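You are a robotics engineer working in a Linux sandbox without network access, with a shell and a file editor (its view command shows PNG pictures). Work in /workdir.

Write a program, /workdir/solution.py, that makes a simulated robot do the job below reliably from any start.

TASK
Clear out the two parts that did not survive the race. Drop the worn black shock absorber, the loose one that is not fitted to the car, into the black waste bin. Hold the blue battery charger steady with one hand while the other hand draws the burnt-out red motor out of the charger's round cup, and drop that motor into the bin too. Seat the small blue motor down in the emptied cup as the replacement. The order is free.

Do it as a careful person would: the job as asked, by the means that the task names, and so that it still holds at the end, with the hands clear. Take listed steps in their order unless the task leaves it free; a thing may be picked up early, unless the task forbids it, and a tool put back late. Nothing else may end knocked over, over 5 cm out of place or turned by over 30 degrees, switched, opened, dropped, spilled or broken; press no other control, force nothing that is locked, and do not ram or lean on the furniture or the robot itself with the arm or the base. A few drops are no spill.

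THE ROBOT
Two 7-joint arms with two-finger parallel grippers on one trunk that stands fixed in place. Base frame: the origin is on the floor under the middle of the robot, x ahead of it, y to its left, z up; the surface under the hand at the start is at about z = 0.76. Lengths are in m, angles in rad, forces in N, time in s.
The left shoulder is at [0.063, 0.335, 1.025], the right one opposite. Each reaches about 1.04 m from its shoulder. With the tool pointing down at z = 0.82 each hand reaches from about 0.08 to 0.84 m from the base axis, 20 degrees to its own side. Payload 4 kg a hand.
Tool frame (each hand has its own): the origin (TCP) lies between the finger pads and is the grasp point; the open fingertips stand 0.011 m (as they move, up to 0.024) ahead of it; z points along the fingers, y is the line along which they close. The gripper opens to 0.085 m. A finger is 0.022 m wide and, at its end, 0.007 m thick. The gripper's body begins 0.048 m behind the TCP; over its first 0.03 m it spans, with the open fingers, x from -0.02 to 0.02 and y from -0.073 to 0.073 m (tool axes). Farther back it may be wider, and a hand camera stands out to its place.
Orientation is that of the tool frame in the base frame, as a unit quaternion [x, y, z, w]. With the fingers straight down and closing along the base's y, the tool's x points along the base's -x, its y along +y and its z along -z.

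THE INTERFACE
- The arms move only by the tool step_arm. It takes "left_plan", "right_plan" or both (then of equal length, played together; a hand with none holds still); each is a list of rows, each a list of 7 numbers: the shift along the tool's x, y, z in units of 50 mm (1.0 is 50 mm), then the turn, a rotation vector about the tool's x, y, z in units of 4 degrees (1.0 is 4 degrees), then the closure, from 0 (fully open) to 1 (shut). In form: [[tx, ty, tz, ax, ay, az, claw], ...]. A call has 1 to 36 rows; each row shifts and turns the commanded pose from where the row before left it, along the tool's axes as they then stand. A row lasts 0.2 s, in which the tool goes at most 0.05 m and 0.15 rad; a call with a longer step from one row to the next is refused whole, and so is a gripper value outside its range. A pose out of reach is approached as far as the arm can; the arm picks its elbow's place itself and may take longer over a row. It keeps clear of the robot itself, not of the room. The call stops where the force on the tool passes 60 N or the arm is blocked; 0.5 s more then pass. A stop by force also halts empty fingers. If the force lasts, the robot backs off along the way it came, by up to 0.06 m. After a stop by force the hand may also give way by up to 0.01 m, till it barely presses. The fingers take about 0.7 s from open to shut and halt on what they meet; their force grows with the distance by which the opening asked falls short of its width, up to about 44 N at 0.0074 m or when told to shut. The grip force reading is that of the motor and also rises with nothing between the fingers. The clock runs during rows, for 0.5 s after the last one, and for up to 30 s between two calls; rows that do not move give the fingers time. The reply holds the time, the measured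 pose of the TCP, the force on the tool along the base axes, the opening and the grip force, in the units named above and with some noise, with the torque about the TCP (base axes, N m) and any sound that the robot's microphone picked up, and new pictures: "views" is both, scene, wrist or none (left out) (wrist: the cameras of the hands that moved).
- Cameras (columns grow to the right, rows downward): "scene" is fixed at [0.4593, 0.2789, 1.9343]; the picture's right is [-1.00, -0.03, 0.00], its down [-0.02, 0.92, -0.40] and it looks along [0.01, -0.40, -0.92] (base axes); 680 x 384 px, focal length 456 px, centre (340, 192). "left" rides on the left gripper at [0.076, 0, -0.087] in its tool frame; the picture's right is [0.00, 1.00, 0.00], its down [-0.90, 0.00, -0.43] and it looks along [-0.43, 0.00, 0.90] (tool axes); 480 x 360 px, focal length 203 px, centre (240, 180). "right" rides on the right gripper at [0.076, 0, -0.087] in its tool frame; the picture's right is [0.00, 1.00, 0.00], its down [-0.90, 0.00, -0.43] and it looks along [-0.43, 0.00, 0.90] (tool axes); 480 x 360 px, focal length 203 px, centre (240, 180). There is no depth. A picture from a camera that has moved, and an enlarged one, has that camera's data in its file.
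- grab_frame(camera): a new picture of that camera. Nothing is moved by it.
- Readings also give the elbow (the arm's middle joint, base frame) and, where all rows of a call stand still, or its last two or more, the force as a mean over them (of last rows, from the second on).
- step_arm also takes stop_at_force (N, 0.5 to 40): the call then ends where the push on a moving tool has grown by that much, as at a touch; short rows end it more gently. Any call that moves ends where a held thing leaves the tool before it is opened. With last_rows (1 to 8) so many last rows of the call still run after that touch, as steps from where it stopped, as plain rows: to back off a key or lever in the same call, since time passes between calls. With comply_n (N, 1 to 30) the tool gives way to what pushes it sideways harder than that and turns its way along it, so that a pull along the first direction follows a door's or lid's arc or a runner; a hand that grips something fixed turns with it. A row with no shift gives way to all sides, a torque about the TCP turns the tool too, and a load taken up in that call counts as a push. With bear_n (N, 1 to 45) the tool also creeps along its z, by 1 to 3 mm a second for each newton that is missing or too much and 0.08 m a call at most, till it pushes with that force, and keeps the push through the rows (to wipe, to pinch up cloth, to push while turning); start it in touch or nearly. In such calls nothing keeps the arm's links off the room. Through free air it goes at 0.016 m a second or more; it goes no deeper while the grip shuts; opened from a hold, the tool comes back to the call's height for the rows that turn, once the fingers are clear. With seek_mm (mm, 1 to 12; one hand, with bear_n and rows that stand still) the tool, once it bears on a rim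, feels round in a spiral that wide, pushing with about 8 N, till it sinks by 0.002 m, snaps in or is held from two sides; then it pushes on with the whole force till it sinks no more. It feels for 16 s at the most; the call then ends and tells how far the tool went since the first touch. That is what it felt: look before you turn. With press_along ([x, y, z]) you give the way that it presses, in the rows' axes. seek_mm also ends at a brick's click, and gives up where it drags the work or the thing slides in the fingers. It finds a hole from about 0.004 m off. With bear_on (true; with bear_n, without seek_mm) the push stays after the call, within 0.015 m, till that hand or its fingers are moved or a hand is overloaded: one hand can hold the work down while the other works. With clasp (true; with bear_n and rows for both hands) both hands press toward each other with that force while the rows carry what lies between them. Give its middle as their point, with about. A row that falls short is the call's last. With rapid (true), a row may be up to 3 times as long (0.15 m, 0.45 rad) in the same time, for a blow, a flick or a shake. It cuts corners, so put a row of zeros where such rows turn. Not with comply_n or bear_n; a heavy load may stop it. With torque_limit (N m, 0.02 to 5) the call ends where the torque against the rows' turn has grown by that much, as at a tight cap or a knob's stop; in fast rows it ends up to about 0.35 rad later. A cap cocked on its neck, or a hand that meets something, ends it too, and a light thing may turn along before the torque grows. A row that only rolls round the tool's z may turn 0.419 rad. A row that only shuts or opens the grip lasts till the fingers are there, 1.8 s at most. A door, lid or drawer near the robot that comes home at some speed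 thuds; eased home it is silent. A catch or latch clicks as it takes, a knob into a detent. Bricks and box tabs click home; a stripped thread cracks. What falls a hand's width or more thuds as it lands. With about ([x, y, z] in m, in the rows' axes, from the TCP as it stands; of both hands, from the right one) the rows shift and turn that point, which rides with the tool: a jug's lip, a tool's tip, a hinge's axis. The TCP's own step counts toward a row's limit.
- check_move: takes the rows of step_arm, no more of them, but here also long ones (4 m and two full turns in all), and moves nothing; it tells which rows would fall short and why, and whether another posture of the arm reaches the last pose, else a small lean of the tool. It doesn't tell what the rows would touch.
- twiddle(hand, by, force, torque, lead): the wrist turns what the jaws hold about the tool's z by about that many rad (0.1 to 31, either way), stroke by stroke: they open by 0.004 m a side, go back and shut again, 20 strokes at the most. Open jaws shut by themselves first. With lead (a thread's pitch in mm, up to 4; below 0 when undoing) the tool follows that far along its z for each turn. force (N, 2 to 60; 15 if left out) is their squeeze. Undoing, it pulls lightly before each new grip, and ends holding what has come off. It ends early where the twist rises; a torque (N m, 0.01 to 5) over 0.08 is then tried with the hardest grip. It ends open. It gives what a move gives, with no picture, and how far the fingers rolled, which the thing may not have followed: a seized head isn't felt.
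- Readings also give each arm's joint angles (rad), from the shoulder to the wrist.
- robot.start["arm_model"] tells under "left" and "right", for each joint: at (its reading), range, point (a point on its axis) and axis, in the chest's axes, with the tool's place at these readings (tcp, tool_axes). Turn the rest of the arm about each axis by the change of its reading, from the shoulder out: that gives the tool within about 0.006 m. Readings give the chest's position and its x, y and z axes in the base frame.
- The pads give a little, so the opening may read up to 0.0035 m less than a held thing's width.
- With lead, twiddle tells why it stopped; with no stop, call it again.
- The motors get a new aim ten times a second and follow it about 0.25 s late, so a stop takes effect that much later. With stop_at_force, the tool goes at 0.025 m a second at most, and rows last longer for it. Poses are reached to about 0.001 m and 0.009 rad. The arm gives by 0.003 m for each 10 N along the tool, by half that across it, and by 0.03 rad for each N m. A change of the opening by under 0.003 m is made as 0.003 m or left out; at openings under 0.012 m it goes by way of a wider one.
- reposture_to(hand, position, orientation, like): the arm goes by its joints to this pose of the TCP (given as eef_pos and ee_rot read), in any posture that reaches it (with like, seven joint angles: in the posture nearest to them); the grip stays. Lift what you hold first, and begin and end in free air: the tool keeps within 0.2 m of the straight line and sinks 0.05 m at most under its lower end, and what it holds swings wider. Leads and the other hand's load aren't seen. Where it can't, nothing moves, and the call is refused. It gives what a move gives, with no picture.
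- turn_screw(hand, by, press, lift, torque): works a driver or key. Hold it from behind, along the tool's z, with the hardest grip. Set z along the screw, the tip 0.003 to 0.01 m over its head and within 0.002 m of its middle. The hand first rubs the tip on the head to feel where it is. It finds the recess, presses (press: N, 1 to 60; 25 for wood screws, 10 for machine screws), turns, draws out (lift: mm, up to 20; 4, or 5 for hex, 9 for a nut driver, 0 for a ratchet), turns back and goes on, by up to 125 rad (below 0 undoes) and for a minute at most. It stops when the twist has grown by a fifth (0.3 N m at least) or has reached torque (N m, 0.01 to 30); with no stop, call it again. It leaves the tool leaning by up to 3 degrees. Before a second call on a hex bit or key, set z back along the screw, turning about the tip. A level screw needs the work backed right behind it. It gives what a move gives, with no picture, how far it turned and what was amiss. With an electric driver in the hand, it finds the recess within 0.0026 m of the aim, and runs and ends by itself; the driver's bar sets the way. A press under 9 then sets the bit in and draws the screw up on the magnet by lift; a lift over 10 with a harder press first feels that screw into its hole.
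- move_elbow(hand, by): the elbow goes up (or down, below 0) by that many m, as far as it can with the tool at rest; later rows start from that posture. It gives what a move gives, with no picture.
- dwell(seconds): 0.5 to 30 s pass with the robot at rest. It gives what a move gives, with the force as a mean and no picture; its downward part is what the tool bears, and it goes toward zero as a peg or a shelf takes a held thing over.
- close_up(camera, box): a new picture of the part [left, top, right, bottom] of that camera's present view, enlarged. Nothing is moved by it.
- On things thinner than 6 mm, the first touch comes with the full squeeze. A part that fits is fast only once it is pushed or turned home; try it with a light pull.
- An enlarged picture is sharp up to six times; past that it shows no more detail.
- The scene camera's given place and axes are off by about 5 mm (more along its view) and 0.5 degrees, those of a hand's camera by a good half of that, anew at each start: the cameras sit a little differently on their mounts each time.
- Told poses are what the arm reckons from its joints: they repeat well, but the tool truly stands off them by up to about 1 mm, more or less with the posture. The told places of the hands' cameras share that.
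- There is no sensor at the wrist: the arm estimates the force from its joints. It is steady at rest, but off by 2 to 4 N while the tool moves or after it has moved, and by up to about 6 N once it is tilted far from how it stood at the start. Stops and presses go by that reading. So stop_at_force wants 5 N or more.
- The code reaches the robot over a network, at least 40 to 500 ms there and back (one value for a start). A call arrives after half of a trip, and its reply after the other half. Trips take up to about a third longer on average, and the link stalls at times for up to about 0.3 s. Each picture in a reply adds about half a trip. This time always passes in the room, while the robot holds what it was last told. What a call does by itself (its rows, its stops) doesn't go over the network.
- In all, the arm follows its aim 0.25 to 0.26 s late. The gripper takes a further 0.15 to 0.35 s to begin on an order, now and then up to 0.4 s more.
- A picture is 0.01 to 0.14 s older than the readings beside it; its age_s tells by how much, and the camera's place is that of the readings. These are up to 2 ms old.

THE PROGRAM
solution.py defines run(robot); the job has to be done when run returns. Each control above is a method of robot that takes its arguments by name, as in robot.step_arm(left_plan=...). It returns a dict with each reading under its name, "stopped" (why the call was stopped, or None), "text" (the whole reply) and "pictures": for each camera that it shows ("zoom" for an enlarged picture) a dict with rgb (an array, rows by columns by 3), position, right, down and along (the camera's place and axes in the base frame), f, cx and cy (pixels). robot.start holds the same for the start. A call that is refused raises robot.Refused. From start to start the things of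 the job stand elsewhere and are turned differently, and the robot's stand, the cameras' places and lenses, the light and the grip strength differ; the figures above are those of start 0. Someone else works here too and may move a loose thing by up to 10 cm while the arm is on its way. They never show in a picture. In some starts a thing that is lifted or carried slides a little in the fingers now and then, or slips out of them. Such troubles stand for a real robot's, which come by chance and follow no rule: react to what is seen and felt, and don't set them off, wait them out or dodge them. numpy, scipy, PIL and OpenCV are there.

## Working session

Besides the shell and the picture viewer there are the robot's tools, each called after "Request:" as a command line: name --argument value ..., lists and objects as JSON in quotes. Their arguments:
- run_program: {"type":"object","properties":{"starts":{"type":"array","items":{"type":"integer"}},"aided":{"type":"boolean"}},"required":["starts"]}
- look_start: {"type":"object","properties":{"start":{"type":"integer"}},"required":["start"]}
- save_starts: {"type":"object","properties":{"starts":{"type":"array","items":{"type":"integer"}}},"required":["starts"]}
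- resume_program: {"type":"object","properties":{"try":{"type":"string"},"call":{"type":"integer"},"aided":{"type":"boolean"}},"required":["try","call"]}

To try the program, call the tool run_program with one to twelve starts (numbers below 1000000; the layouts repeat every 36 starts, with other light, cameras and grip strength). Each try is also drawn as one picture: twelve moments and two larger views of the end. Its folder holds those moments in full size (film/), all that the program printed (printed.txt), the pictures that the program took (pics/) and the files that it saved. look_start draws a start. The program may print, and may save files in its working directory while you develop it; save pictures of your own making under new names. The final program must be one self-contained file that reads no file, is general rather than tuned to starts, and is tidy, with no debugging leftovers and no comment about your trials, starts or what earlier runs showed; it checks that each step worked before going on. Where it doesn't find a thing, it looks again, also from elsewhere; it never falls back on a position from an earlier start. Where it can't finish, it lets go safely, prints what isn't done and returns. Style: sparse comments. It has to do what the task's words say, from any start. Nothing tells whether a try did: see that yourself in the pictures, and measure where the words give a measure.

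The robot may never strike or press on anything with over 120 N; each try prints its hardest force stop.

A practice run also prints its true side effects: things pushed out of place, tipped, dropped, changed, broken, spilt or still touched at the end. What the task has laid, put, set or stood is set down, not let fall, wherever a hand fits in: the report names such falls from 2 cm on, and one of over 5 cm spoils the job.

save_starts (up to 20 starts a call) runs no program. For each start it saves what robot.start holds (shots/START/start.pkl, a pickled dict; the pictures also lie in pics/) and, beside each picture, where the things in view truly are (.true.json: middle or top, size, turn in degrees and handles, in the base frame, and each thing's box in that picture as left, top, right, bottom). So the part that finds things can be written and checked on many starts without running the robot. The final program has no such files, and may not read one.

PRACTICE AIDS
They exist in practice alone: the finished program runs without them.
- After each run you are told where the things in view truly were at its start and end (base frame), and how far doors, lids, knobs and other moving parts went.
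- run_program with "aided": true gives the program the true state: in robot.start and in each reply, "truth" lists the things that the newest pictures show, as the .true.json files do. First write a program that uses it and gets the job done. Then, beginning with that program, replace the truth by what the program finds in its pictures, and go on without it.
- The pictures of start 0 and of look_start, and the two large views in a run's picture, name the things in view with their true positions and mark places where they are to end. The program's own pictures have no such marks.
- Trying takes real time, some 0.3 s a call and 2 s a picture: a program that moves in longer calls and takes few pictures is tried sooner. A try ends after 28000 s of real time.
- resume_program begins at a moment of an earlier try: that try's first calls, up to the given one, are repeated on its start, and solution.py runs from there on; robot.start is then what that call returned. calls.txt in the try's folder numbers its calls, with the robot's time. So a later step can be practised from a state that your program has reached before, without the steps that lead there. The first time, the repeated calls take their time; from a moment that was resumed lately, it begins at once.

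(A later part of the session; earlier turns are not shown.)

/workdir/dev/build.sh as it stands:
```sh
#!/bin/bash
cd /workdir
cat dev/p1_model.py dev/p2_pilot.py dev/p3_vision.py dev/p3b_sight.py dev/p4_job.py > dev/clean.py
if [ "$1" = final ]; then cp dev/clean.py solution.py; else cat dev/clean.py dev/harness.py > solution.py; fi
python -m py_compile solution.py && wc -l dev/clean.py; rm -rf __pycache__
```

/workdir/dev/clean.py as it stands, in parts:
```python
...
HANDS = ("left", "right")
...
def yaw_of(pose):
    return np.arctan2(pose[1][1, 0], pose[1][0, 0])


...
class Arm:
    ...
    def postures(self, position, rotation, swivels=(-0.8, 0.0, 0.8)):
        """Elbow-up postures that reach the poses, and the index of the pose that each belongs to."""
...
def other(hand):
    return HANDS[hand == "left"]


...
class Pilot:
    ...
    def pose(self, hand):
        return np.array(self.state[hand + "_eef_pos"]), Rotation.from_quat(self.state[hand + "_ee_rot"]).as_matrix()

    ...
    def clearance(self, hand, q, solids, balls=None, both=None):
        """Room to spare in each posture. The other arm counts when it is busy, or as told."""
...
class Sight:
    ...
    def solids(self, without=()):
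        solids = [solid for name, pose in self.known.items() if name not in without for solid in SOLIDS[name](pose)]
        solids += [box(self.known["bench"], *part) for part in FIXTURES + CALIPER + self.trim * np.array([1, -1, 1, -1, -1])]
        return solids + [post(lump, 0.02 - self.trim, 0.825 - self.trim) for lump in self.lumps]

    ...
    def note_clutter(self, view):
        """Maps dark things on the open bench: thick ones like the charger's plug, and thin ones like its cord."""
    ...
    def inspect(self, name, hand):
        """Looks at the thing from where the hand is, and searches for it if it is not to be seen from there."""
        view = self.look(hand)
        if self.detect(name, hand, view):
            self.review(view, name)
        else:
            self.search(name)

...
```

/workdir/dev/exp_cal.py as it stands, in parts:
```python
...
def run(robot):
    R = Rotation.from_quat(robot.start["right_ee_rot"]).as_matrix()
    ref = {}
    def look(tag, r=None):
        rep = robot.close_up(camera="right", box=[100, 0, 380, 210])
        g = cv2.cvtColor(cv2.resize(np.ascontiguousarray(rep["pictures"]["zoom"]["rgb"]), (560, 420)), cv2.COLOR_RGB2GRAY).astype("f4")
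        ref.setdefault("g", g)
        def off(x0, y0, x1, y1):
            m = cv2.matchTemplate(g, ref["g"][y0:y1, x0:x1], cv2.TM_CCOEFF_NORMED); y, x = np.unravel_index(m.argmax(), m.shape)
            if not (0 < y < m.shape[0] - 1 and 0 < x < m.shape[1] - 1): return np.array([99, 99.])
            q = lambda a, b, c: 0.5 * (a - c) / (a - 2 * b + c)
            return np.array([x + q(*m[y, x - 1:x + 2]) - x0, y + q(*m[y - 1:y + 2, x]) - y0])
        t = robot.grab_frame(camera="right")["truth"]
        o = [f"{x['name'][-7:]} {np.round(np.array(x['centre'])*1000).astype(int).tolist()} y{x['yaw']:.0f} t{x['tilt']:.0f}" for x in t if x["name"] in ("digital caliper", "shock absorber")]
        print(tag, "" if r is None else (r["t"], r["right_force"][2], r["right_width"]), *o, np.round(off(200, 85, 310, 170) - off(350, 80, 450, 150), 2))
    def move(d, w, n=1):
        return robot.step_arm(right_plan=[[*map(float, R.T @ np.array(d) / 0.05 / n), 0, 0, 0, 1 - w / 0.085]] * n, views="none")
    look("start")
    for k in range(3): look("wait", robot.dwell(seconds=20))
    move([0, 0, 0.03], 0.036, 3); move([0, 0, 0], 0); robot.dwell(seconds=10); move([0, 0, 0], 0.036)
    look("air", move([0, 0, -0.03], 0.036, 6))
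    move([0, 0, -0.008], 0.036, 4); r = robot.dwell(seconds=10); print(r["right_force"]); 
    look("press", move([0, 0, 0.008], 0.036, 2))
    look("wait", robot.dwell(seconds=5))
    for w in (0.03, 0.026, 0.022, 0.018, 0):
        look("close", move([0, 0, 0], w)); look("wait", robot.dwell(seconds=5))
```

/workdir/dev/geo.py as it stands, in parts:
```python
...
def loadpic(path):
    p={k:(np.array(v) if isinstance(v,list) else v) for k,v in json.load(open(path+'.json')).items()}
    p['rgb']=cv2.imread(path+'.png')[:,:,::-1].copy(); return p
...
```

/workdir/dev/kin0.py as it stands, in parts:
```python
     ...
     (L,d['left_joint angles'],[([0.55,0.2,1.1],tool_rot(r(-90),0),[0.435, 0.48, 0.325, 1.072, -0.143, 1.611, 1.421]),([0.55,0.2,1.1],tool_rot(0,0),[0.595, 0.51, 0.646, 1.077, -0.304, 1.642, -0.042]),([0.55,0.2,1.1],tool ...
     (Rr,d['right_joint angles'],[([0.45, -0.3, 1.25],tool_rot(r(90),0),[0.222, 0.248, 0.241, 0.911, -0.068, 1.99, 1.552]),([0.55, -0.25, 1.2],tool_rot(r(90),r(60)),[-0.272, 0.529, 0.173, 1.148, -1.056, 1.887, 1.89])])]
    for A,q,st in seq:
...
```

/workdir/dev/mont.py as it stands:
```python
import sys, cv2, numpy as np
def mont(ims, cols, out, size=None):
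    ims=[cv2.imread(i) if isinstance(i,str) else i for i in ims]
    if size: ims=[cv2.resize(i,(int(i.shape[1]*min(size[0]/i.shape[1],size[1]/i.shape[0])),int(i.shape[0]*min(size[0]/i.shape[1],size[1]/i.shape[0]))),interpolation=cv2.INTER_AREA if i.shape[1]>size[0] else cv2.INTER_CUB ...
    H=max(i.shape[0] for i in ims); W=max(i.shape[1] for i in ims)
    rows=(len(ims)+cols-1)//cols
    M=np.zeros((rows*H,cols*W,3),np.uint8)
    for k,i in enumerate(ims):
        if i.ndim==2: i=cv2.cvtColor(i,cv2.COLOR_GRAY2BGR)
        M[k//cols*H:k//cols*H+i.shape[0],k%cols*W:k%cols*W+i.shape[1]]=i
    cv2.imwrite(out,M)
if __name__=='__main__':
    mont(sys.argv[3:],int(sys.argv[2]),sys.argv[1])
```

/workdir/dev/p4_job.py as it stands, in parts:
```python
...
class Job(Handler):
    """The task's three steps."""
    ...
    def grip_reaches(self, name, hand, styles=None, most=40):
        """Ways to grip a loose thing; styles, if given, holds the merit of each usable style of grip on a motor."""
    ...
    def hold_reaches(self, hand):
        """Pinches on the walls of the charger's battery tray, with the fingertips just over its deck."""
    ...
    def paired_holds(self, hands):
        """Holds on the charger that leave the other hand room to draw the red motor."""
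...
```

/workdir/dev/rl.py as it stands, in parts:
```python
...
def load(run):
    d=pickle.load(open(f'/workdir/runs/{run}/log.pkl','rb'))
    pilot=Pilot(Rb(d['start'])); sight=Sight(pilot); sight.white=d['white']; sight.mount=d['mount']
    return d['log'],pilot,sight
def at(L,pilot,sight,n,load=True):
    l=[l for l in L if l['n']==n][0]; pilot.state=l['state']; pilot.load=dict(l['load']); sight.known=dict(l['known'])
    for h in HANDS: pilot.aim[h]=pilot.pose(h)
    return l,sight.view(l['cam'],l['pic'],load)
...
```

View /workdir/runs/074_start890310/film.png

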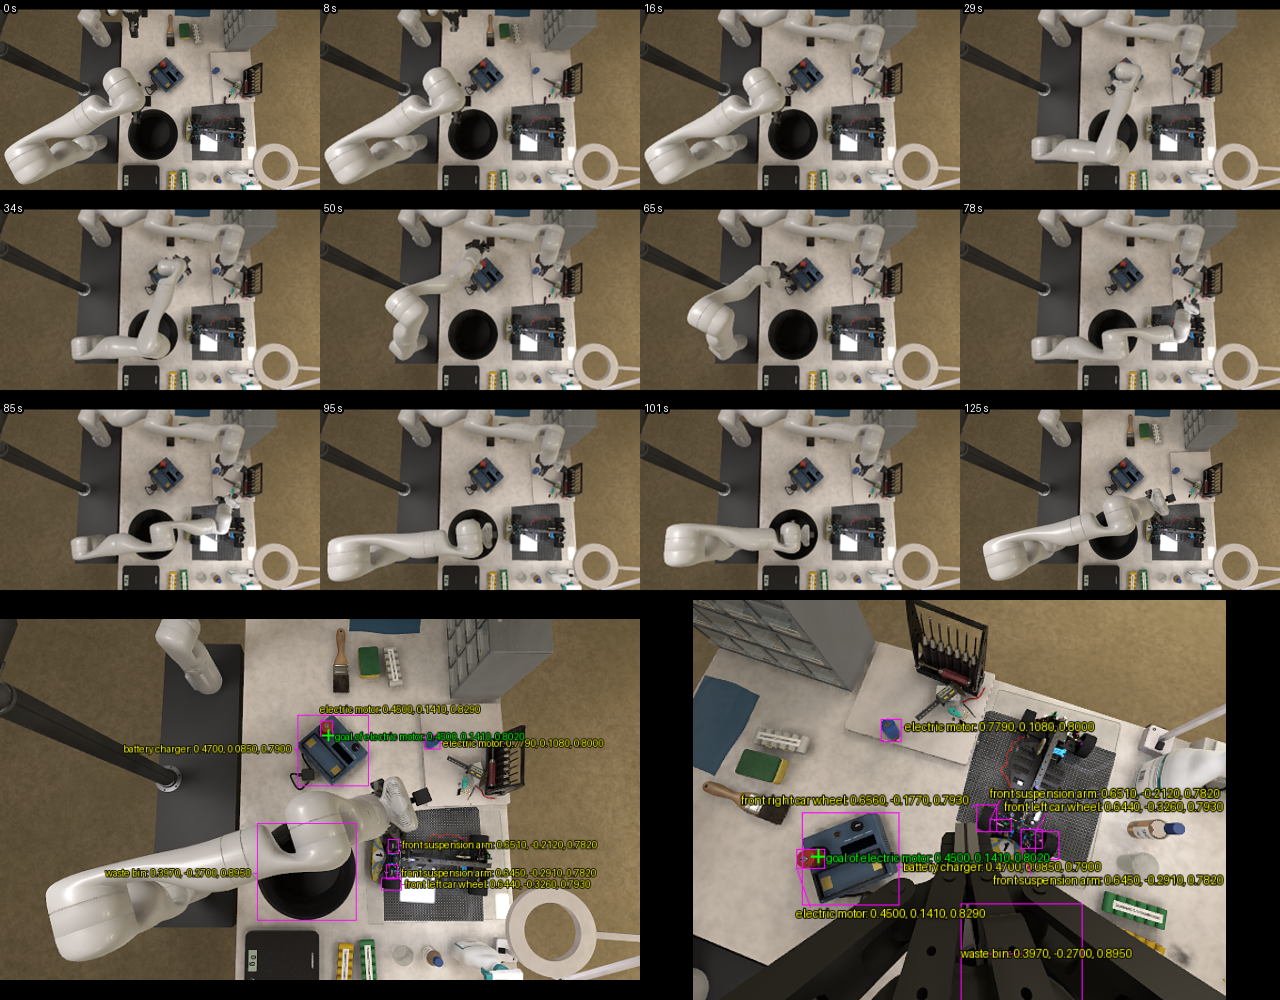

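```bash
cd /workdir; cp dev/clean.py dev/final_074.py; dev/build.sh; sed -n 80,120p dev/harness.py; cat dev/q34.py | head -40
```

```text
1919 dev/clean.py
    if not r: dbg(" " * _S["depth"] + f"NOT SEEN {name} pic{_S['pics']}")
    return r
_clutter = Sight.note_clutter
def _r(self, view):
    was = self.lumps; _clutter(self, view)
    if was.shape != self.lumps.shape and len(self.lumps): dbg(" " * _S["depth"] + f"lumps {len(self.lumps)} {_f(self.lumps.min(0))} {_f(self.lumps.max(0))} cords {len(self.cord)}")
Sight.note, Sight.forget, Sight.detect, Sight.note_clutter = _n, _g, _d, _r
_init = Job.__init__
def _i(self, robot):
    _init(self, robot); _S["job"] = self
    for h in HANDS:
        if self.pilot.width(h) < 0.08: self.pilot.grip(h, OPEN)
Job.__init__ = _i
def run(robot):
    try:
        _run(robot)
    except Exception:
        dbg(traceback.format_exc()); print("CRASH", traceback.format_exc()[-300:])
    finally:
        s = _S["job"].sight
        dbg("end t", _S["job"].pilot.state["t"], "cpu", round(time.process_time()))
        pickle.dump(dict(log=LOG, white=s.white, mount=s.mount, start={k: v for k, v in robot.start.items() if k != "pictures"}), open("log.pkl", "wb"))
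import sys,time,warnings; sys.path.insert(0,'/workdir/dev'); warnings.simplefilter('ignore')
from cord2 import *
name=sys.argv[1]; N=int(sys.argv[2])
for run in sys.argv[3:]:
    run=run.rstrip('/').split('/')[-1]; rng=np.random.default_rng(int(run.split('start')[1])); home={}
    for l,pilot,sight,dt in replay(run):
        for n in ('blue','shock'):
            if n in sight.known and not sight.in_cup(n): home.setdefault(n,sight.known[n])
        if len(home)==2 and 'red' not in sight.known and 'blue' in sight.known and not sight.in_cup('blue'): break
    if len(home)<2: print(run,'skip'); continue
    job=Job.__new__(Job); job.pilot,job.sight,job.failed=pilot,sight,[]; pilot.busy=None
    pilot.load={h:np.empty((0,5)) for h in HANDS}
    sight.known.pop('red',None); sight.known.pop('shock',None); sight.known['blue']=home['blue']; res=[]; bad=[]
    for _ in range(3000):
        if len(res)>=N: break
        sight.trim=0; sight.known.pop(name,None)
        p=home[name][0]+heading(rng.uniform(0,6.283))*rng.uniform(0.04,0.1)
        if name=='blue':
            foot=p+0.014*heading(np.arange(8)*np.pi/4); R=np.eye(3); rad=0.006
        else:
            R=turn(UP,rng.uniform(-0.5,0.5))@home[name][1]; foot=p+np.outer([-0.02,0,0.02],R[:,2]); rad=0.01
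        lv=[sight.ground(f) for f in foot]
        if np.ptp(lv)>0 or lv[0]>0.78 or not within(TABLE,local(sight.known['bench'],p),-0.03): continue
        p[2]=lv[0]+(0 if name=='blue' else 0.008); foot[:,2]=lv[0]+0.004
        if distance_to([s for s in sight.solids() if s[7]>lv[0]+0.002],foot).min()<rad: continue
        sight.known[name]=(p,R)
        for t in (0,0.002,0.004,0.006,9):
            sight.trim=t
            if t==9 or any(job.grip_reaches(name,h) for h in HANDS) or name=='shock' and job.push_reaches(HANDS): break
        res.append(int(t*1000) if t<1 else 'X')
        if t: bad.append((res[-1],p[:2].round(3).tolist(),local(sight.known['bench'],p).round(3).tolist()))
    print(int(run.split('start')[1])%36,run,''.join(map(str,res)),[b for b in bad if b[0]=='X'],flush=True)
```

Request:
run_program --starts '[890310]' --aided true

```text
start 890310: the program ran to its end; ended at 272 s after 138 calls; force stops 0; side effects: none; picture: runs/075_start890310/film.png
truly, at the start (base frame, m): shock absorber middle [0.834, -0.078, 0.781], turned -90.0 degrees; waste bin middle [0.397, -0.27, 0.895], turned 154.0 degrees; battery charger middle [0.47, 0.085, 0.79], turned 131.0 degrees; electric motor middle [0.45, 0.141, 0.829], turned 131.0 degrees; electric motor middle [0.779, 0.108, 0.8], turned -148.0 degrees; charger motor cup top [0.45, 0.141, 0.802], turned 131.0 degrees
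truly, at the end (base frame, m): shock absorber middle [0.441, -0.328, 0.772], turned 10.0 degrees; waste bin middle [0.397, -0.27, 0.895], turned 154.0 degrees; battery charger middle [0.47, 0.085, 0.79], turned 131.0 degrees; electric motor middle [0.364, -0.228, 0.782], turned -142.0 degrees; electric motor middle [0.45, 0.139, 0.829], turned -29.0 degrees; charger motor cup top [0.45, 0.141, 0.802], turned 131.0 degrees; paint brush middle [0.5, 0.39, 0.768], turned -90.0 degrees
truly, parts that move: motor shaft turns from 0 (shut) to 360 (open) degrees: -0 at the start, -0.4 to -0 on the way, 0 at the end; charger mode dial turns from 0 (shut) to 120 (open) degrees: 0 at the start, 0 to 0 on the way, 0 at the end; charger start key slides from 0 (shut) to 2 (open) mm: -0 at the start, -0 to -0 on the way, -0 at the end; motor shaft turns from 0 (shut) to 360 (open) degrees: 0 at the start, 0 to 0 on the way, 0 at the end; motor shaft turns from 0 (shut) to 360 (open) degrees: -0 at the start, -0 to -0 on the way, -0 at the end; front right car wheel turns from 0 (shut) to 360 (open) degrees: -0 at the start, -0 to -0 on the way, -0 at the end; front suspension arm turns from 0 (shut) to 6 (open) degrees: -0 at the start, -0 to -0 on the way, -0 at the end; front suspension arm turns from 0 (shut) to 6 (open) degrees: -0 at the start, -0 to -0 on the way, -0 at the end
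Done: the shock absorber and the red motor are in the bin, and the blue motor is in the cup.
```

```bash
cd /workdir; cp dev/final_074.py solution.py; head -60 runs/075_start890310/dbg.txt | cut -c1-200; cat dev/cord2.py; head -24 runs/075_start890310/calls.txt | tr '\n' ';'
```

```text
orient  t=0
 lumps 1 [0.400 0.012 0.795] [0.400 0.012 0.795] cords 0
 lumps 7 [0.380 0.000 0.795] [0.396 0.024 0.795] cords 0
 lumps 8 [0.380 -0.008 0.795] [0.396 0.024 0.795] cords 0
 -> bench [0.888 0.080 0.760] 0 [0.400 -0.265 0.760] yaw0 err[3.0 5.0] true yaw154 tilt0 [0.469 0.088 0.800] yaw131 err[-1.0 3.0] true yaw131 tilt0
search blue t=0
 look_down_on [0.838 0.030 0.793] t=0
  -> left
 = blue pic5 [0.780 0.107 0.800] ax[0.00 0.00 1.00] err[0.6 -0.6 0.0] true yaw-148 tilt0
= red pic5 [0.449 0.144 0.829] ax[0.00 0.00 1.00] err[-0.9 2.8 0.0] true yaw131 tilt0
discard red t=15
 draw_red  t=15
  close_in charger t=15
   come_to r [0.488 0.007 0.827] az41 t5v w22 m5.8 t=15
   = charger pic7 [0.469 0.086 0.800] yaw132 err[-0.6 1.2] true yaw131 tilt0
   = shock pic7 [0.833 -0.075 0.781] ax[-0.19 -0.98 0.00] err[-1.2 3.3 0.0] true yaw-90 tilt0
   lumps 6 [0.384 -0.004 0.795] [0.396 0.012 0.795] cords 59
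   come_to r [0.459 -0.002 0.829] az132 t20 w22 m4.6 t=27
   = charger pic9 [0.470 0.086 0.800] yaw132 err[-0.3 1.1] true yaw131 tilt0
   lumps 4 [0.388 -0.004 0.795] [0.404 0.012 0.795] cords 60
   come_to r [0.483 0.057 0.828] az132 t15v w22 m2.9 t=36
   = charger pic11 [0.468 0.085 0.800] yaw132 err[-1.8 0.2] true yaw131 tilt0
   lumps 7 [0.388 -0.004 0.795] [0.416 0.012 0.795] cords 62
   come_to r [0.467 0.073 0.829] az132 t25v w22 m2.8 t=50
  pinch r [0.467 0.073 0.829] az132 t25v w22 m2.8 t=55
   -> width 0.0041
  close_in red t=64
   come_to l [0.450 0.146 0.850] az-110 t30 w60 m1.1 t=64
   = red pic15 [0.450 0.139 0.827] ax[0.00 0.00 1.00] err[0.0 -0.7 -2.0] true yaw131 tilt0
   lumps 9 [0.380 -0.004 0.795] [0.396 0.024 0.795] cords 68
   come_to l [0.452 0.144 0.848] az-110 t30 w60 m1.3 t=74
  pinch l [0.452 0.144 0.848] az-110 t30 w60 m1.3 t=77
   -> width 0.0357
 throw_away  t=91
  carry  t=91
   park right t=91
   -> [0.400 -0.265 1.100] tilt 15
  = bin pic19 [0.397 -0.271 0.760] yaw0 err[0.0 -1.0] true yaw154 tilt0
  lower_into_bin  t=103
   -> [0.397 -0.281 0.850]
  = bin pic20 [0.397 -0.271 0.760] yaw0 err[0.0 -1.0] true yaw154 tilt0
discard shock t=115
 pick_up shock t=115
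  close_in shock t=115
   come_to r [0.827 -0.080 0.801] az54 t35 w46 m-0.2 t=115
    park left t=119
   = shock pic22 [0.835 -0.078 0.781] ax[-0.14 -0.99 0.00] err[0.6 0.2 0.0] true yaw-90 tilt0
   come_to r [0.829 -0.079 0.801] az52 t35 w56 m-0.1 t=134
  pinch r [0.829 -0.079 0.801] az52 t35 w56 m-0.1 t=139
   -> width 0.0160
 throw_away  t=148
  carry  t=148
   -> [0.397 -0.271 1.100] tilt 0
  = bin pic26 [0.397 -0.268 0.760] yaw0 err[0.0 2.0] true yaw154 tilt0
  lower_into_bin  t=156
   -> [0.397 -0.268 0.970]
  # step_arm 160.9 ['heard: thud']
  = bin pic27 [0.397 -0.268 0.760] yaw0 err[0.0 2.0] true yaw154 tilt0
seat_blue  t=166
 pick_up blue t=166
import sys,time; sys.path.insert(0,'/workdir/dev')
from rl import *
def draw(sight,tag):
    b=sight.known['bench']; im=np.full((330,300,3),255,np.uint8)
    def P(xy): q=local(b,np.atleast_2d(xy)); return np.int32(np.c_[(0.25-q[:,1])*600,(0.1-q[:,0])*600])
    for n,pose in sight.known.items():
        for cx,cy,yaw,hx,hy,r,lo,hi in SOLIDS[n](pose):
            if hi<0.77 or lo>0.9: continue
            if hx: cv2.polylines(im,[P(placed(upright(cx,cy,0,yaw),[(-hx,-hy),(hx,-hy),(hx,hy),(-hx,hy)]))],True,(150,150,150))
            else: cv2.circle(im,tuple(P([cx,cy])[0].tolist()),int(abs(r)*600),(150,150,150))
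    for p in sight.lumps: cv2.circle(im,tuple(P(p[:2])[0].tolist()),12,(200,0,200),1)
    for p in sight.cord:
        c=cv2.applyColorMap(np.uint8([[np.clip((p[7]-0.76)/0.11,0,1)*255]]),cv2.COLORMAP_JET)[0,0].tolist()
        cv2.circle(im,tuple(P(p[:2])[0].tolist()),3,c,-1)
    cv2.putText(im,f'{tag} n{len(sight.cord)}',(3,14),0,0.5,(0,0,0),1); return im
def replay(run):
    """Yields after each view that the program would map clutter from."""
    L,pilot,sight=load(run); first=[l for l in L if 'bench' in l['known']][0]
    for i,l in enumerate(L[:-1]):
        if l['zoom']: continue
        if 'bench' not in l['known']:
            _,v=at(L,pilot,sight,l['n']); sight.known={k:p for k,p in first['known'].items() if k in('bench','bin','charger')}; sight.note_clutter(v); continue
        if l['cam']=='scene' or not L[i+1]['zoom'] or l['held'][1]: continue
        _,v=at(L,pilot,sight,l['n'])
        nxt=[m for m in L[i+1:] if not m['zoom']]
        if nxt:
            if 'charger' in nxt[0]['known'] and 'charger' in sight.known: sight.note('charger',nxt[0]['known']['charger'])
            sight.known=dict(nxt[0]['known'])
        t=time.time(); sight.note_clutter(v)
        yield l,pilot,sight,time.time()-t
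if __name__=='__main__':
  rows=[]
  for run in sys.argv[1:]:
    ims=[];k=None
    for l,pilot,sight,dt in replay(run):
        ims.append(draw(sight,f"{run[9:]}({int(run[9:])%36}) {l['n']}"))
        if k is None and 'shock' in sight.known and 'red' not in sight.known: k=len(ims)-1
    print(run,len(ims),round(dt,2))
    rows+=[ims[k or 0],ims[-1]]
  while len(rows)%6: rows.append(rows[0]*0)
  cv2.imwrite('/workdir/v/y.png',np.vstack([np.hstack(rows[i:i+6]) for i in range(0,len(rows),6)]))
1 0.1 s grab_frame;2 0.5 s grab_frame;3 1.1 s grab_frame;4 6.9 s step_arm;5 14.8 s reposture_to;6 15.1 s grab_frame;7 15.5 s close_up;8 21.1 s step_arm;9 23.3 s reposture_to;10 26.2 s reposture_to;11 27.1 s step_arm;12 27.2 s grab_frame;13 27.6 s close_up;14 33.1 s reposture_to;15 34.8 s reposture_to;16 35.8 s step_arm;17 36.0 s grab_frame;18 36.3 s close_up;19 44.7 s reposture_to;20 48.8 s reposture_to;21 49.7 s step_arm;22 50.0 s grab_frame;23 50.3 s close_up;24 53.4 s reposture_to;
```

```bash
cd /workdir/runs/074_start890310; python - <<'E'
from PIL import Image
s=Image.new('RGB',(1440,720))
for i,f in enumerate(['016_right','024_right','030_right','017_zoom','025_zoom','031_zoom']):
    s.paste(Image.open('pics/'+f+'.png').convert('RGB').resize((480,360)),(i%3*480,i//3*360))
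s.save('/workdir/v/z.png')
E
```

```text
(no output)
```

View /workdir/v/z.png

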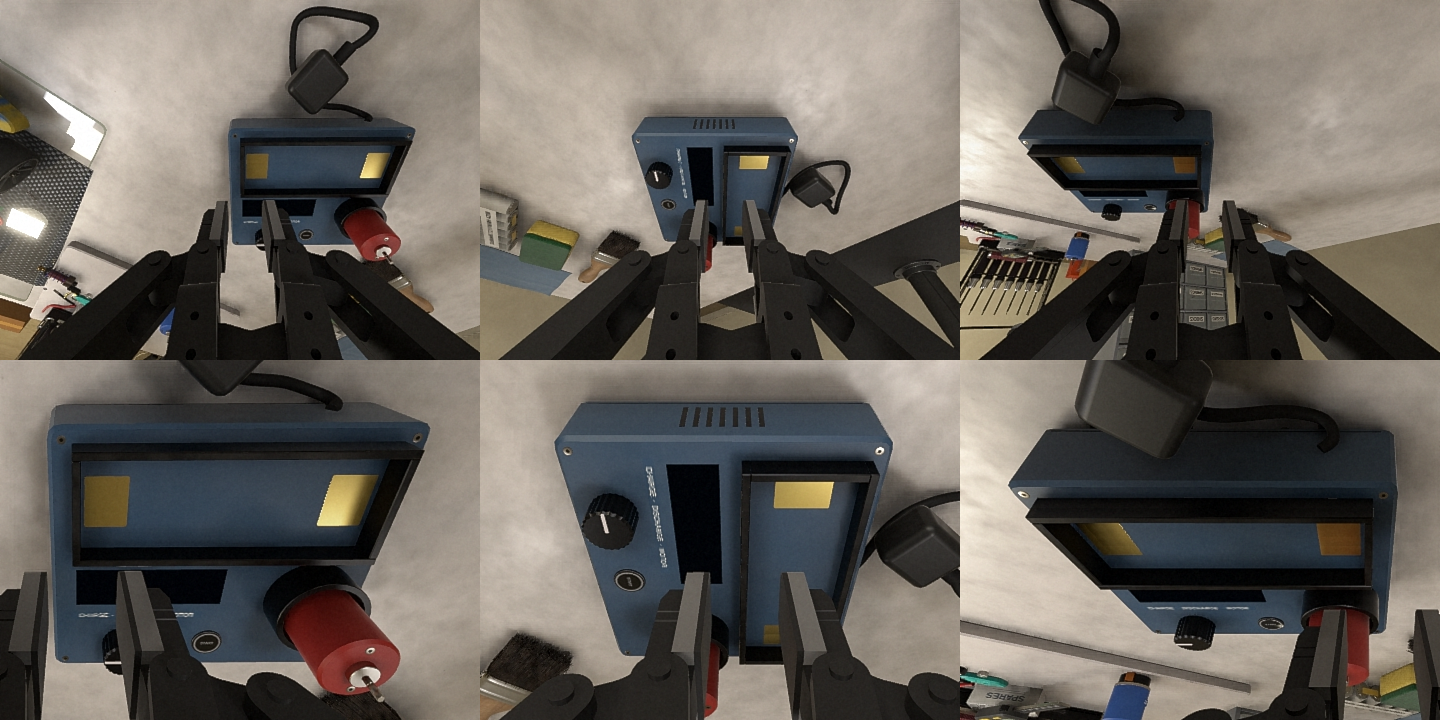

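```bash
cd /workdir; cat dev/rl.py; sed -n 876,956p solution.py; sed -n 1258,1273p solution.py
```

```text
"""Replay helper: rebuild views from a run's log."""
import sys,pickle,glob; sys.path.insert(0,'/workdir/dev')
from mont import mont
exec(open('/workdir/dev/clean.py').read())
class Rb:
    def __init__(s,st): s.start=st
def load(run):
    d=pickle.load(open(f'/workdir/runs/{run}/log.pkl','rb'))
    pilot=Pilot(Rb(d['start'])); sight=Sight(pilot); sight.white=d['white']; sight.mount=d['mount']
    return d['log'],pilot,sight
def at(L,pilot,sight,n,load=True):
    l=[l for l in L if l['n']==n][0]; pilot.state=l['state']; pilot.load=dict(l['load']); sight.known=dict(l['known'])
    for h in HANDS: pilot.aim[h]=pilot.pose(h)
    return l,sight.view(l['cam'],l['pic'],load)
def show(v,items=(),k=1):
    im=np.clip(v.colour[:,:,::-1]*200,0,255); im=(im*(0.55+0.45*v.free[...,None])+(1-v.free[...,None])*[0,40,0]).astype(np.uint8)
    im=cv2.resize(im,None,fx=k,fy=k,interpolation=cv2.INTER_CUBIC)
    for n,pose in items:
        for _,_,poly in v.outlines(n,pose): cv2.polylines(im,[np.round(np.clip((poly+.5)*k-.5,-1e4,1e4)*16).astype(np.int32)],True,(0,255,255),1,cv2.LINE_AA,4)
    return im
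if __name__=='__main__':
    ims=[]
    for a in sys.argv[1:]:
        if '_' in a: L,pilot,sight=load(a+'/..' if False else a); tag=a; continue
        l,v=at(L,pilot,sight,int(a))
        im=show(v,[(n,p) for n,p in l['known'].items() if n in(('red','blue','shock','bin') if 'B' in sys.argv[0:1]+[__import__('os').environ.get('B','')] else ('red','blue','shock'))]); cv2.putText(im,f'{tag} {a}',(3,14),0,0.5,(0,0,255),1); ims.append(cv2.resize(im,(480,360)))
    while len(ims)%3 and len(ims)>3: ims.append(ims[0]*0)
    cv2.imwrite('/workdir/v/rl.png',np.vstack([np.hstack(ims[i:i+3]) for i in range(0,len(ims),3)]))


def disc(size):
    return cv2.getStructuringElement(cv2.MORPH_ELLIPSE, (size, size))


def thinned(spots):
    """The highest of the spots in each square of a coarse grid."""
    spots = spots[np.argsort(-spots[:, 2], kind="stable")]
    return spots[np.unique(spots[:, :2] // 0.012, axis=0, return_index=True)[1]]


def strands(spots):
    """Posts for those of the spots that hang together in long pieces."""
    spots = thinned(spots)
    piece = connected_components(np.linalg.norm(spots[:, None, :2] - spots[:, :2], axis=2) < 0.03)[1]
    return [post(spot, 0.004, spot[2] + 0.006) for spot in spots[np.bincount(piece)[piece] > 8]]


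class Sight:
    """Keeps track of where the things are."""

    SURE = {"bin": 0.45, "charger": 0.24, "red": 0.45, "blue": 0.45, "shock": 0.42}
    CELLS = np.dstack(np.meshgrid(np.arange(0.1, 1.15, 0.004), np.arange(-0.8, 0.8, 0.004), [0.795]))
    SPACE = np.stack(grid(np.arange(0.1, 1.15, 0.005), np.arange(-0.8, 0.8, 0.005), 0.768 + 0.008 * np.arange(13)),
                     -1, dtype=np.float32).reshape(320, -1, 3)

    def __init__(self, pilot):
        self.pilot, self.known = pilot, {}
        self.lost = {"shock": None, "blue": None}  # things to be found, and where they last were
        self.glimpsed = set()  # things seen only in passing
        self.white, self.mount = {}, {}
        self.dark, self.lumps = np.zeros(self.CELLS.shape[:2], bool), np.empty((0, 3))
        self.line, self.air = np.zeros((2, *self.SPACE.shape[:2]), bool)
        self.cord, self.lying_cord = [], []
        self.trim = 0.0  # how much of the allowance round the bench's other things is given up

    def solids(self, without=()):
        solids = [solid for name, pose in self.known.items() if name not in without for solid in SOLIDS[name](pose)]
        solids += [box(self.known["bench"], *part) for part in FIXTURES + CALIPER + self.trim * np.array([1, -1, 1, -1, -1])]
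        return solids + [post(lump, 0.02 - self.trim, 0.825 - self.trim) for lump in self.lumps]

    def ground(self, point):
        if "charger" in self.known and within(DECK, local(self.known["charger"], point)):
            return DECK_Z
        xy = local(board_of(self.known["bench"]), point)
        return BOARD_Z if within(BOARD, xy) else PLATE_Z if within(PLATE, xy) else TABLE_Z

    def cup(self):
        return np.r_[placed(self.known["charger"], CUP), CUP_FLOOR_Z]

    def in_cup(self, name):
        if name not in self.known or "charger" not in self.known:
            return False
        off = self.known[name][0] - self.cup()
        return self.known[name][1][2, 2] > 0.98 and abs(off[2]) < 0.008 and np.hypot(*off[:2]) < 0.009

    def in_bin(self, point, margin):
        return np.linalg.norm((point - self.known["bin"][0])[..., :2], axis=-1) < BIN_RADIUS - margin

    def board_edge(self):
        """If the shock absorber lies too close along the pit board for a finger: the way out from that edge,
        and the shift along it that gets it past the board's free corner."""
        (middle, rotation), board = self.known["shock"], board_of(self.known["bench"])
        xy = local(board, middle)
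        off = np.abs(xy) - BOARD[1::2]
        k = np.argmax(off)
        out, sense = board[1][:, k] * np.sign(xy[k]), -1 if k else 1
        if middle[2] > BOARD_Z + 0.003 or off[k] > 0.026 or abs(out @ rotation[:, 2]) > 0.5:
            return None
        return out, board[1][:, 1 - k] * (sense * (BOARD[1::2][1 - k] + 0.037) - xy[1 - k])

    def note(self, name, pose):
        riders = [motor for motor in ("red", "blue") if name == "charger" and self.in_cup(motor)]
        if name == "charger" and name in self.known and np.linalg.norm(pose[0] - self.known[name][0]) > 0.025:
            self.line[:] = self.air[:] = False
        self.known[name] = pose
        self.lost.pop(name, None)
        self.glimpsed.discard(name)
        for motor in riders:
            self.known[motor] = upright(*self.cup())

def motor_grips(pose):
    """Tool poses that grip the can near its top, and the style of each: its tilt, roll and depth on the motor."""
    base, axis = pose[0], pose[1][:, 2]
    side = unit(np.cross(UP, axis)) if axis[2] < 0.99 else np.array([0.0, 1, 0])
    styles = np.transpose(grid(np.radians(np.arange(0, 161, 5)), [0, np.pi], [0.013, 0.006]))
    azimuth, style = grid(np.radians(np.arange(-180, 180, 10)), np.arange(len(styles)))
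    tilt, roll, depth = styles[style].T
    rotation = np.array([np.cross(side, axis), side, axis]).T @ leaning(azimuth, tilt, roll)
    position = base + axis * 0.0395 - rotation[:, :, 2] * (tip_reach(2 * MOTOR_RADIUS) - depth)[:, None]
    floor = base[2] - MOTOR_RADIUS * np.hypot(*axis[:2])
    keep = (rotation[:, 2, 2] < 0.1) & (position[:, 2] - tip_drop(rotation, 2 * MOTOR_RADIUS) > floor + 0.001)
    keep &= (depth > 0.01) | (tilt > 0.5)
    return position[keep], rotation[keep], style[keep], 100 * (depth[keep] - 0.013)
```

```bash
cd /workdir; cat > dev/q35.py <<'E'
import sys,time,warnings; sys.path.insert(0,'/workdir/dev'); warnings.simplefilter('ignore')
from rl import *
from geo import loadpic
L,pilot,sight=load('075_start890310')
D='/workdir/runs/074_start890310/pics/'
def desc(r):
    z=r.rotation[:,2]
    return f"{r.hand[0]} {r.position.round(3)} az{np.degrees(np.arctan2(z[1],z[0])):.0f} t{np.degrees(np.arccos(min(1,-z[2]))):.0f}{'v' if r.rotation[2,0]<-0.05 else ''} m{r.merit:.1f}"
job=Job.__new__(Job); job.pilot,job.sight,job.failed=pilot,sight,[]
first=[l for l in L if 'bench' in l['known']][0]
for l in L[:3]:
    _,v=at(L,pilot,sight,l['n']); sight.known={k:p for k,p in first['known'].items() if k in('bench','bin','charger')}; sight.note_clutter(v)
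l=[l for l in L if l['n']==6][0]
l4,v=at(L,pilot,sight,4); sight.known=dict(l['known']); sight.note_clutter(v)
l,v6=at(L,pilot,sight,6)
l7=[l for l in L if l['n']==6][0]
cam=l7['pic']; p,r=pilot.pose('right')
A=np.array([cam[k] for k in('right','down','along')]).T; Rc=r.T@A; pc=r.T@(cam['position']-p)
def report(tag):
    print('==',tag,{n:(p[0].round(4),round(np.degrees(yaw_of(p)),1)) for n,p in sight.known.items() if n not in('bench','bin')},'lumps',len(sight.lumps),'cord',len(sight.cord))
    for h in HANDS:
        dr=job.grip_reaches('red',other(h),most=150); ho=job.hold_reaches(h); pa=job.paired_holds((h,))
        print('  hold',h,'draws',len(dr),'holds',len(ho),'pairs',len(pa),[desc(x) for x in sorted(pa,key=lambda r:-r.merit)[:2]])
report('before')
for a,b in (('016_right','017_zoom'),('024_right','025_zoom'),('030_right','031_zoom')):
    pic,zoom=loadpic(D+a),loadpic(D+b)
    A=np.array([pic[k] for k in('right','down','along')]).T; r=Rotation.from_matrix(A@Rc.T).as_matrix(); p=pic['position']-r@pc
    q,_=pilot.arms['right'].postures(p[None],r[None],(0.0,0.5,-0.5))
    q=q[np.argmax(pilot.clearance('right',q,sight.solids()))]
    pilot.state={**pilot.state,'right_eef_pos':p,'right_ee_rot':Rotation.from_matrix(r).as_quat(),'right_joint angles':q}; pilot.aim['right']=(p,r)
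    pilot.call=lambda tool,**k:{'pictures':{'zoom':zoom,'right':pic}}
    sight.inspect('charger','right')
    report(a)
pickle.dump((sight.known,sight.lumps,sight.cord,pilot.state),open('/tmp/s35.pkl','wb'))
E
OMP_NUM_THREADS=1 python dev/q35.py
```

```text
== before {'charger': (array([0.469, 0.088, 0.8  ]), np.float64(131.4)), 'blue': (array([0.7796, 0.1074, 0.773 ]), np.float64(0.0)), 'red': (array([0.4491, 0.1438, 0.802 ]), np.float64(0.0))} lumps 8 cord 9
  hold left draws 150 holds 60 pairs 0 []
  hold right draws 150 holds 60 pairs 29 ['r [0.488 0.007 0.827] az41 t5v m6.0', 'r [0.489 0.008 0.826] az0 t0 m6.0']
== 016_right {'charger': (array([0.4693, 0.0861, 0.8   ]), np.float64(131.9)), 'blue': (array([0.7796, 0.1074, 0.773 ]), np.float64(0.0)), 'red': (array([0.449 , 0.1418, 0.802 ]), np.float64(0.0)), 'shock': (array([ 0.8327, -0.0756,  0.781 ]), np.float64(-100.2))} lumps 6 cord 59
  hold left draws 150 holds 60 pairs 0 []
  hold right draws 150 holds 60 pairs 7 ['r [0.5   0.037 0.828] az132 t15v m4.4', 'r [0.498 0.04  0.827] az132 t5v m4.3']
== 024_right {'charger': (array([0.4677, 0.0861, 0.8   ]), np.float64(131.9)), 'blue': (array([0.7796, 0.1074, 0.773 ]), np.float64(0.0)), 'red': (array([0.4474, 0.1417, 0.802 ]), np.float64(0.0)), 'shock': (array([ 0.8327, -0.0756,  0.781 ]), np.float64(-100.2))} lumps 6 cord 83
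  hold left draws 150 holds 60 pairs 5 ['l [0.382 0.108 0.829] az42 t25v m3.6', 'l [0.381 0.107 0.828] az42 t30v m3.5']
  hold right draws 150 holds 60 pairs 3 ['r [0.381 0.107 0.828] az42 t30v m3.7', 'r [0.382 0.108 0.829] az42 t25v m3.3']
== 030_right {'charger': (array([0.4728, 0.0858, 0.8   ]), np.float64(131.9)), 'blue': (array([0.8605, 0.1243, 0.791 ]), np.float64(-170.4)), 'red': (array([0.4525, 0.1415, 0.802 ]), np.float64(0.0)), 'shock': (array([ 0.8327, -0.0756,  0.781 ]), np.float64(-100.2))} lumps 13 cord 78
  hold left draws 150 holds 60 pairs 1 ['l [0.503 0.014 0.828] az-138 t40 m3.5']
  hold right draws 150 holds 60 pairs 11 ['r [0.494 0.006 0.826] az0 t0 m5.7', 'r [0.495 0.007 0.827] az-138 t5 m5.4']
```

```bash
cd /workdir; sed -n 190,303p solution.py; ls shots | wc -l; ls runs/*/log.pkl | wc -l; python - <<'E'
import glob,collections
d=collections.defaultdict(list)
for f in sorted(glob.glob('/workdir/runs/*/log.pkl')):
    r=f.split('/')[-2]; d[int(r.split('start')[1])%36].append(r)
print({k:v[-1] for k,v in sorted(d.items())})
E
```

```text
class Arm:
    """Kinematics of one arm, for many postures at once."""

    def __init__(self, model, chest, axes):
        self.at, self.limits = np.array(model["at"]), np.array(model["range"])
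        self.points = np.array(model["point"]) @ axes + chest
        self.axes = unit(np.array(model["axis"]) @ axes)
        self.tcp = np.array(model["tcp"]) @ axes + chest
        self.tool = Rotation.from_matrix((np.array(model["tool_axes"]) @ axes).T).as_matrix()
        self.skew = np.cross(np.eye(3)[None], self.axes[:, None])
        self.shoulder = self.points[1]

    def forward(self, q):
        """TCP, tool axes, joint points and joint axes."""
        angle = (np.atleast_2d(q) - self.at)[..., None, None]
        spins = np.eye(3) + np.sin(angle) * self.skew + (1 - np.cos(angle)) * (self.skew @ self.skew)
        points, axes = np.empty((2, len(angle), 7, 3))
        points[:, 0], axes[:, 0], frame = self.points[0], self.axes[0], spins[:, 0]
        for j in range(1, 7):
            points[:, j] = points[:, j - 1] + frame @ (self.points[j] - self.points[j - 1])
            axes[:, j] = frame @ self.axes[j]
            frame = frame @ spins[:, j]
        return points[:, 6] + frame @ (self.tcp - self.points[6]), frame @ self.tool, points, axes

    def inverse(self, q, position, rotation, rounds, damping=1e-5):
        """Least joint motion from q toward the poses, as the robot does it; also tells which are reached."""
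        for done in range(rounds + 1):
            p, r, points, axes = self.forward(q)
            twist = Rotation.from_matrix(rotation @ r.transpose(0, 2, 1)).as_rotvec()
            error = np.hstack([position - p, twist])
            if done == rounds:
                return q, (np.linalg.norm(error[:, :3], axis=1) < 0.001) & (np.linalg.norm(twist, axis=1) < 0.01)
            jt = np.concatenate([np.cross(axes, p[:, None] - points), axes], 2)
            step = (jt @ np.linalg.solve(jt.transpose(0, 2, 1) @ jt + damping * np.eye(6), error[..., None]))[..., 0]
            step *= np.minimum(1, 0.5 / (np.abs(step).max(1, keepdims=True) + 1e-9))
            q = np.clip(q + step, *self.limits.T)

    def postures(self, position, rotation, swivels=(-0.8, 0.0, 0.8)):
        """Elbow-up postures that reach the poses, and the index of the pose that each belongs to."""
        wrist = position - 0.31 * rotation[:, :, 2] - self.shoulder
        span = np.linalg.norm(wrist, axis=1)
        near = np.flatnonzero((span < 0.732) & (span > 0.26))
        if not len(near):
            return np.empty((0, 7)), near
        index = np.repeat(near, 2 * len(swivels))
        swivel = np.tile(np.repeat(swivels, 2), len(near))
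        wrist, span = wrist[index], span[index]
        line = wrist / span[:, None]
        side = unit(np.cross(line, UP))
        out = np.cross(side, line) * np.cos(swivel)[:, None] + side * np.sin(swivel)[:, None]
        along = (0.4208 ** 2 - 0.3143 ** 2 + span ** 2) / (2 * span)
        elbow = line * along[:, None] + out * np.sqrt(0.4208 ** 2 - along ** 2)[:, None]
        q = np.tile([0.0, 0.6, 0.0, 1.0, 0.0, 1.0, 0.0], (len(index), 1))
        q[1::2, 5] = -1.0
        links = (unit(elbow), unit(wrist - elbow), rotation[index, :, 2])
        for j, link in zip((0, 2, 4), links):
            for k in (j, j + 1):
                _, r, points, axes = self.forward(q)
                now = r[:, :, 2] if j == 4 else points[:, j + 3] - points[:, j + 1]
                q[:, k] += angle_about(axes[:, k], now, link)
        _, r, _, axes = self.forward(q)
        q[:, 6] += angle_about(axes[:, 6], r[:, :, 0], rotation[index, :, 0])
        q = np.clip((q + np.pi) % (2 * np.pi) - np.pi, *self.limits.T)
        q, reached = self.inverse(q, position[index], rotation[index], 5, 1e-4)
        return q[reached], index[reached]

    def follow(self, q, positions, rotations):
        """Postures (posture, step, joint) along tool paths, and which paths can be followed."""
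        trail, good = [], np.ones(len(q), bool)
        for k in range(positions.shape[1]):
            after, reached = self.inverse(q, positions[:, k], rotations[:, k], 2)
            good &= reached & (np.abs(after - q).max(1) < 0.45)
            q = after
            trail.append(q)
        return np.stack(trail, 1), good

    def slack(self, q):
        """Distance from the nearest joint limit."""
        return np.minimum(q - self.limits[:, 0], self.limits[:, 1] - q).min(-1)

    def body(self, q, balls):
        """Centres, radii and wanted clearances of the balls that stand for the arm and its hand."""
        p, r, points, _ = self.forward(q)
        shoulder, elbow, wrist = points[:, 1, None], points[:, 3, None], points[:, 5, None]
        upper = shoulder + (elbow - shoulder) * np.linspace(0.2, 1, 8)[:, None]
        fore = elbow + (wrist - elbow) * np.linspace(0.15, 1, 7)[:, None]
        hand = p[:, None] + balls[:, :3] @ r.transpose(0, 2, 1)
        radii = np.r_[[0.053] * 6, 0.058, 0.066, 0.056, [0.046] * 4, 0.05, 0.056, balls[:, 3]]
        return np.concatenate([upper, fore, hand], 1), radii, np.r_[[0.012] * 15, balls[:, 4]]


def angle_about(axis, a, b):
    a, b = (v - axis * (v * axis).sum(-1, keepdims=True) for v in (a, b))
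    return np.arctan2((np.cross(a, b) * axis).sum(-1), (a * b).sum(-1))


def gap_between(centres, radii, other, other_radii):
    """Least distance between each of many sets of balls and one other set."""
    a, b = centres.astype(np.float32), other.astype(np.float32)
    square = (a * a).sum(-1)[..., None] + (b * b).sum(-1) - 2 * a @ b.T
    return ((np.sqrt(np.maximum(square, 0)) - other_radii.astype(np.float32)).min(-1) - radii).min(-1)


class Trouble(Exception):
    """A step that did not work; it may be tried anew."""


class NoWay(Trouble):
    """No clear move was found, and none was made."""


class Missing(Trouble):
    """A thing was searched for in vain."""

40
136
{0: '033_start144', 1: '033_start145', 2: '033_start146', 3: '065_start900003', 4: '034_start148', 5: '033_start149', 6: '034_start150', 7: '033_start151', 8: '065_start900008', 9: '034_start153', 10: '056_start900010', 11: '034_start155', 12: '029_start120', 13: '056_start900013', 14: '029_start122', 15: '067_start910131', 16: '056_start900016', 17: '034_start161', 18: '029_start126', 19: '030_start127', 20: '030_start128', 21: '056_start900021', 22: '030_start130', 23: '065_start900167', 24: '030_start132', 25: '056_start900025', 26: '030_start134', 27: '034_start207', 28: '030_start136', 29: '033_start173', 30: '075_start890310', 31: '065_start900031', 32: '033_start140', 33: '033_start141', 34: '033_start142', 35: '069_start911015'}
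```

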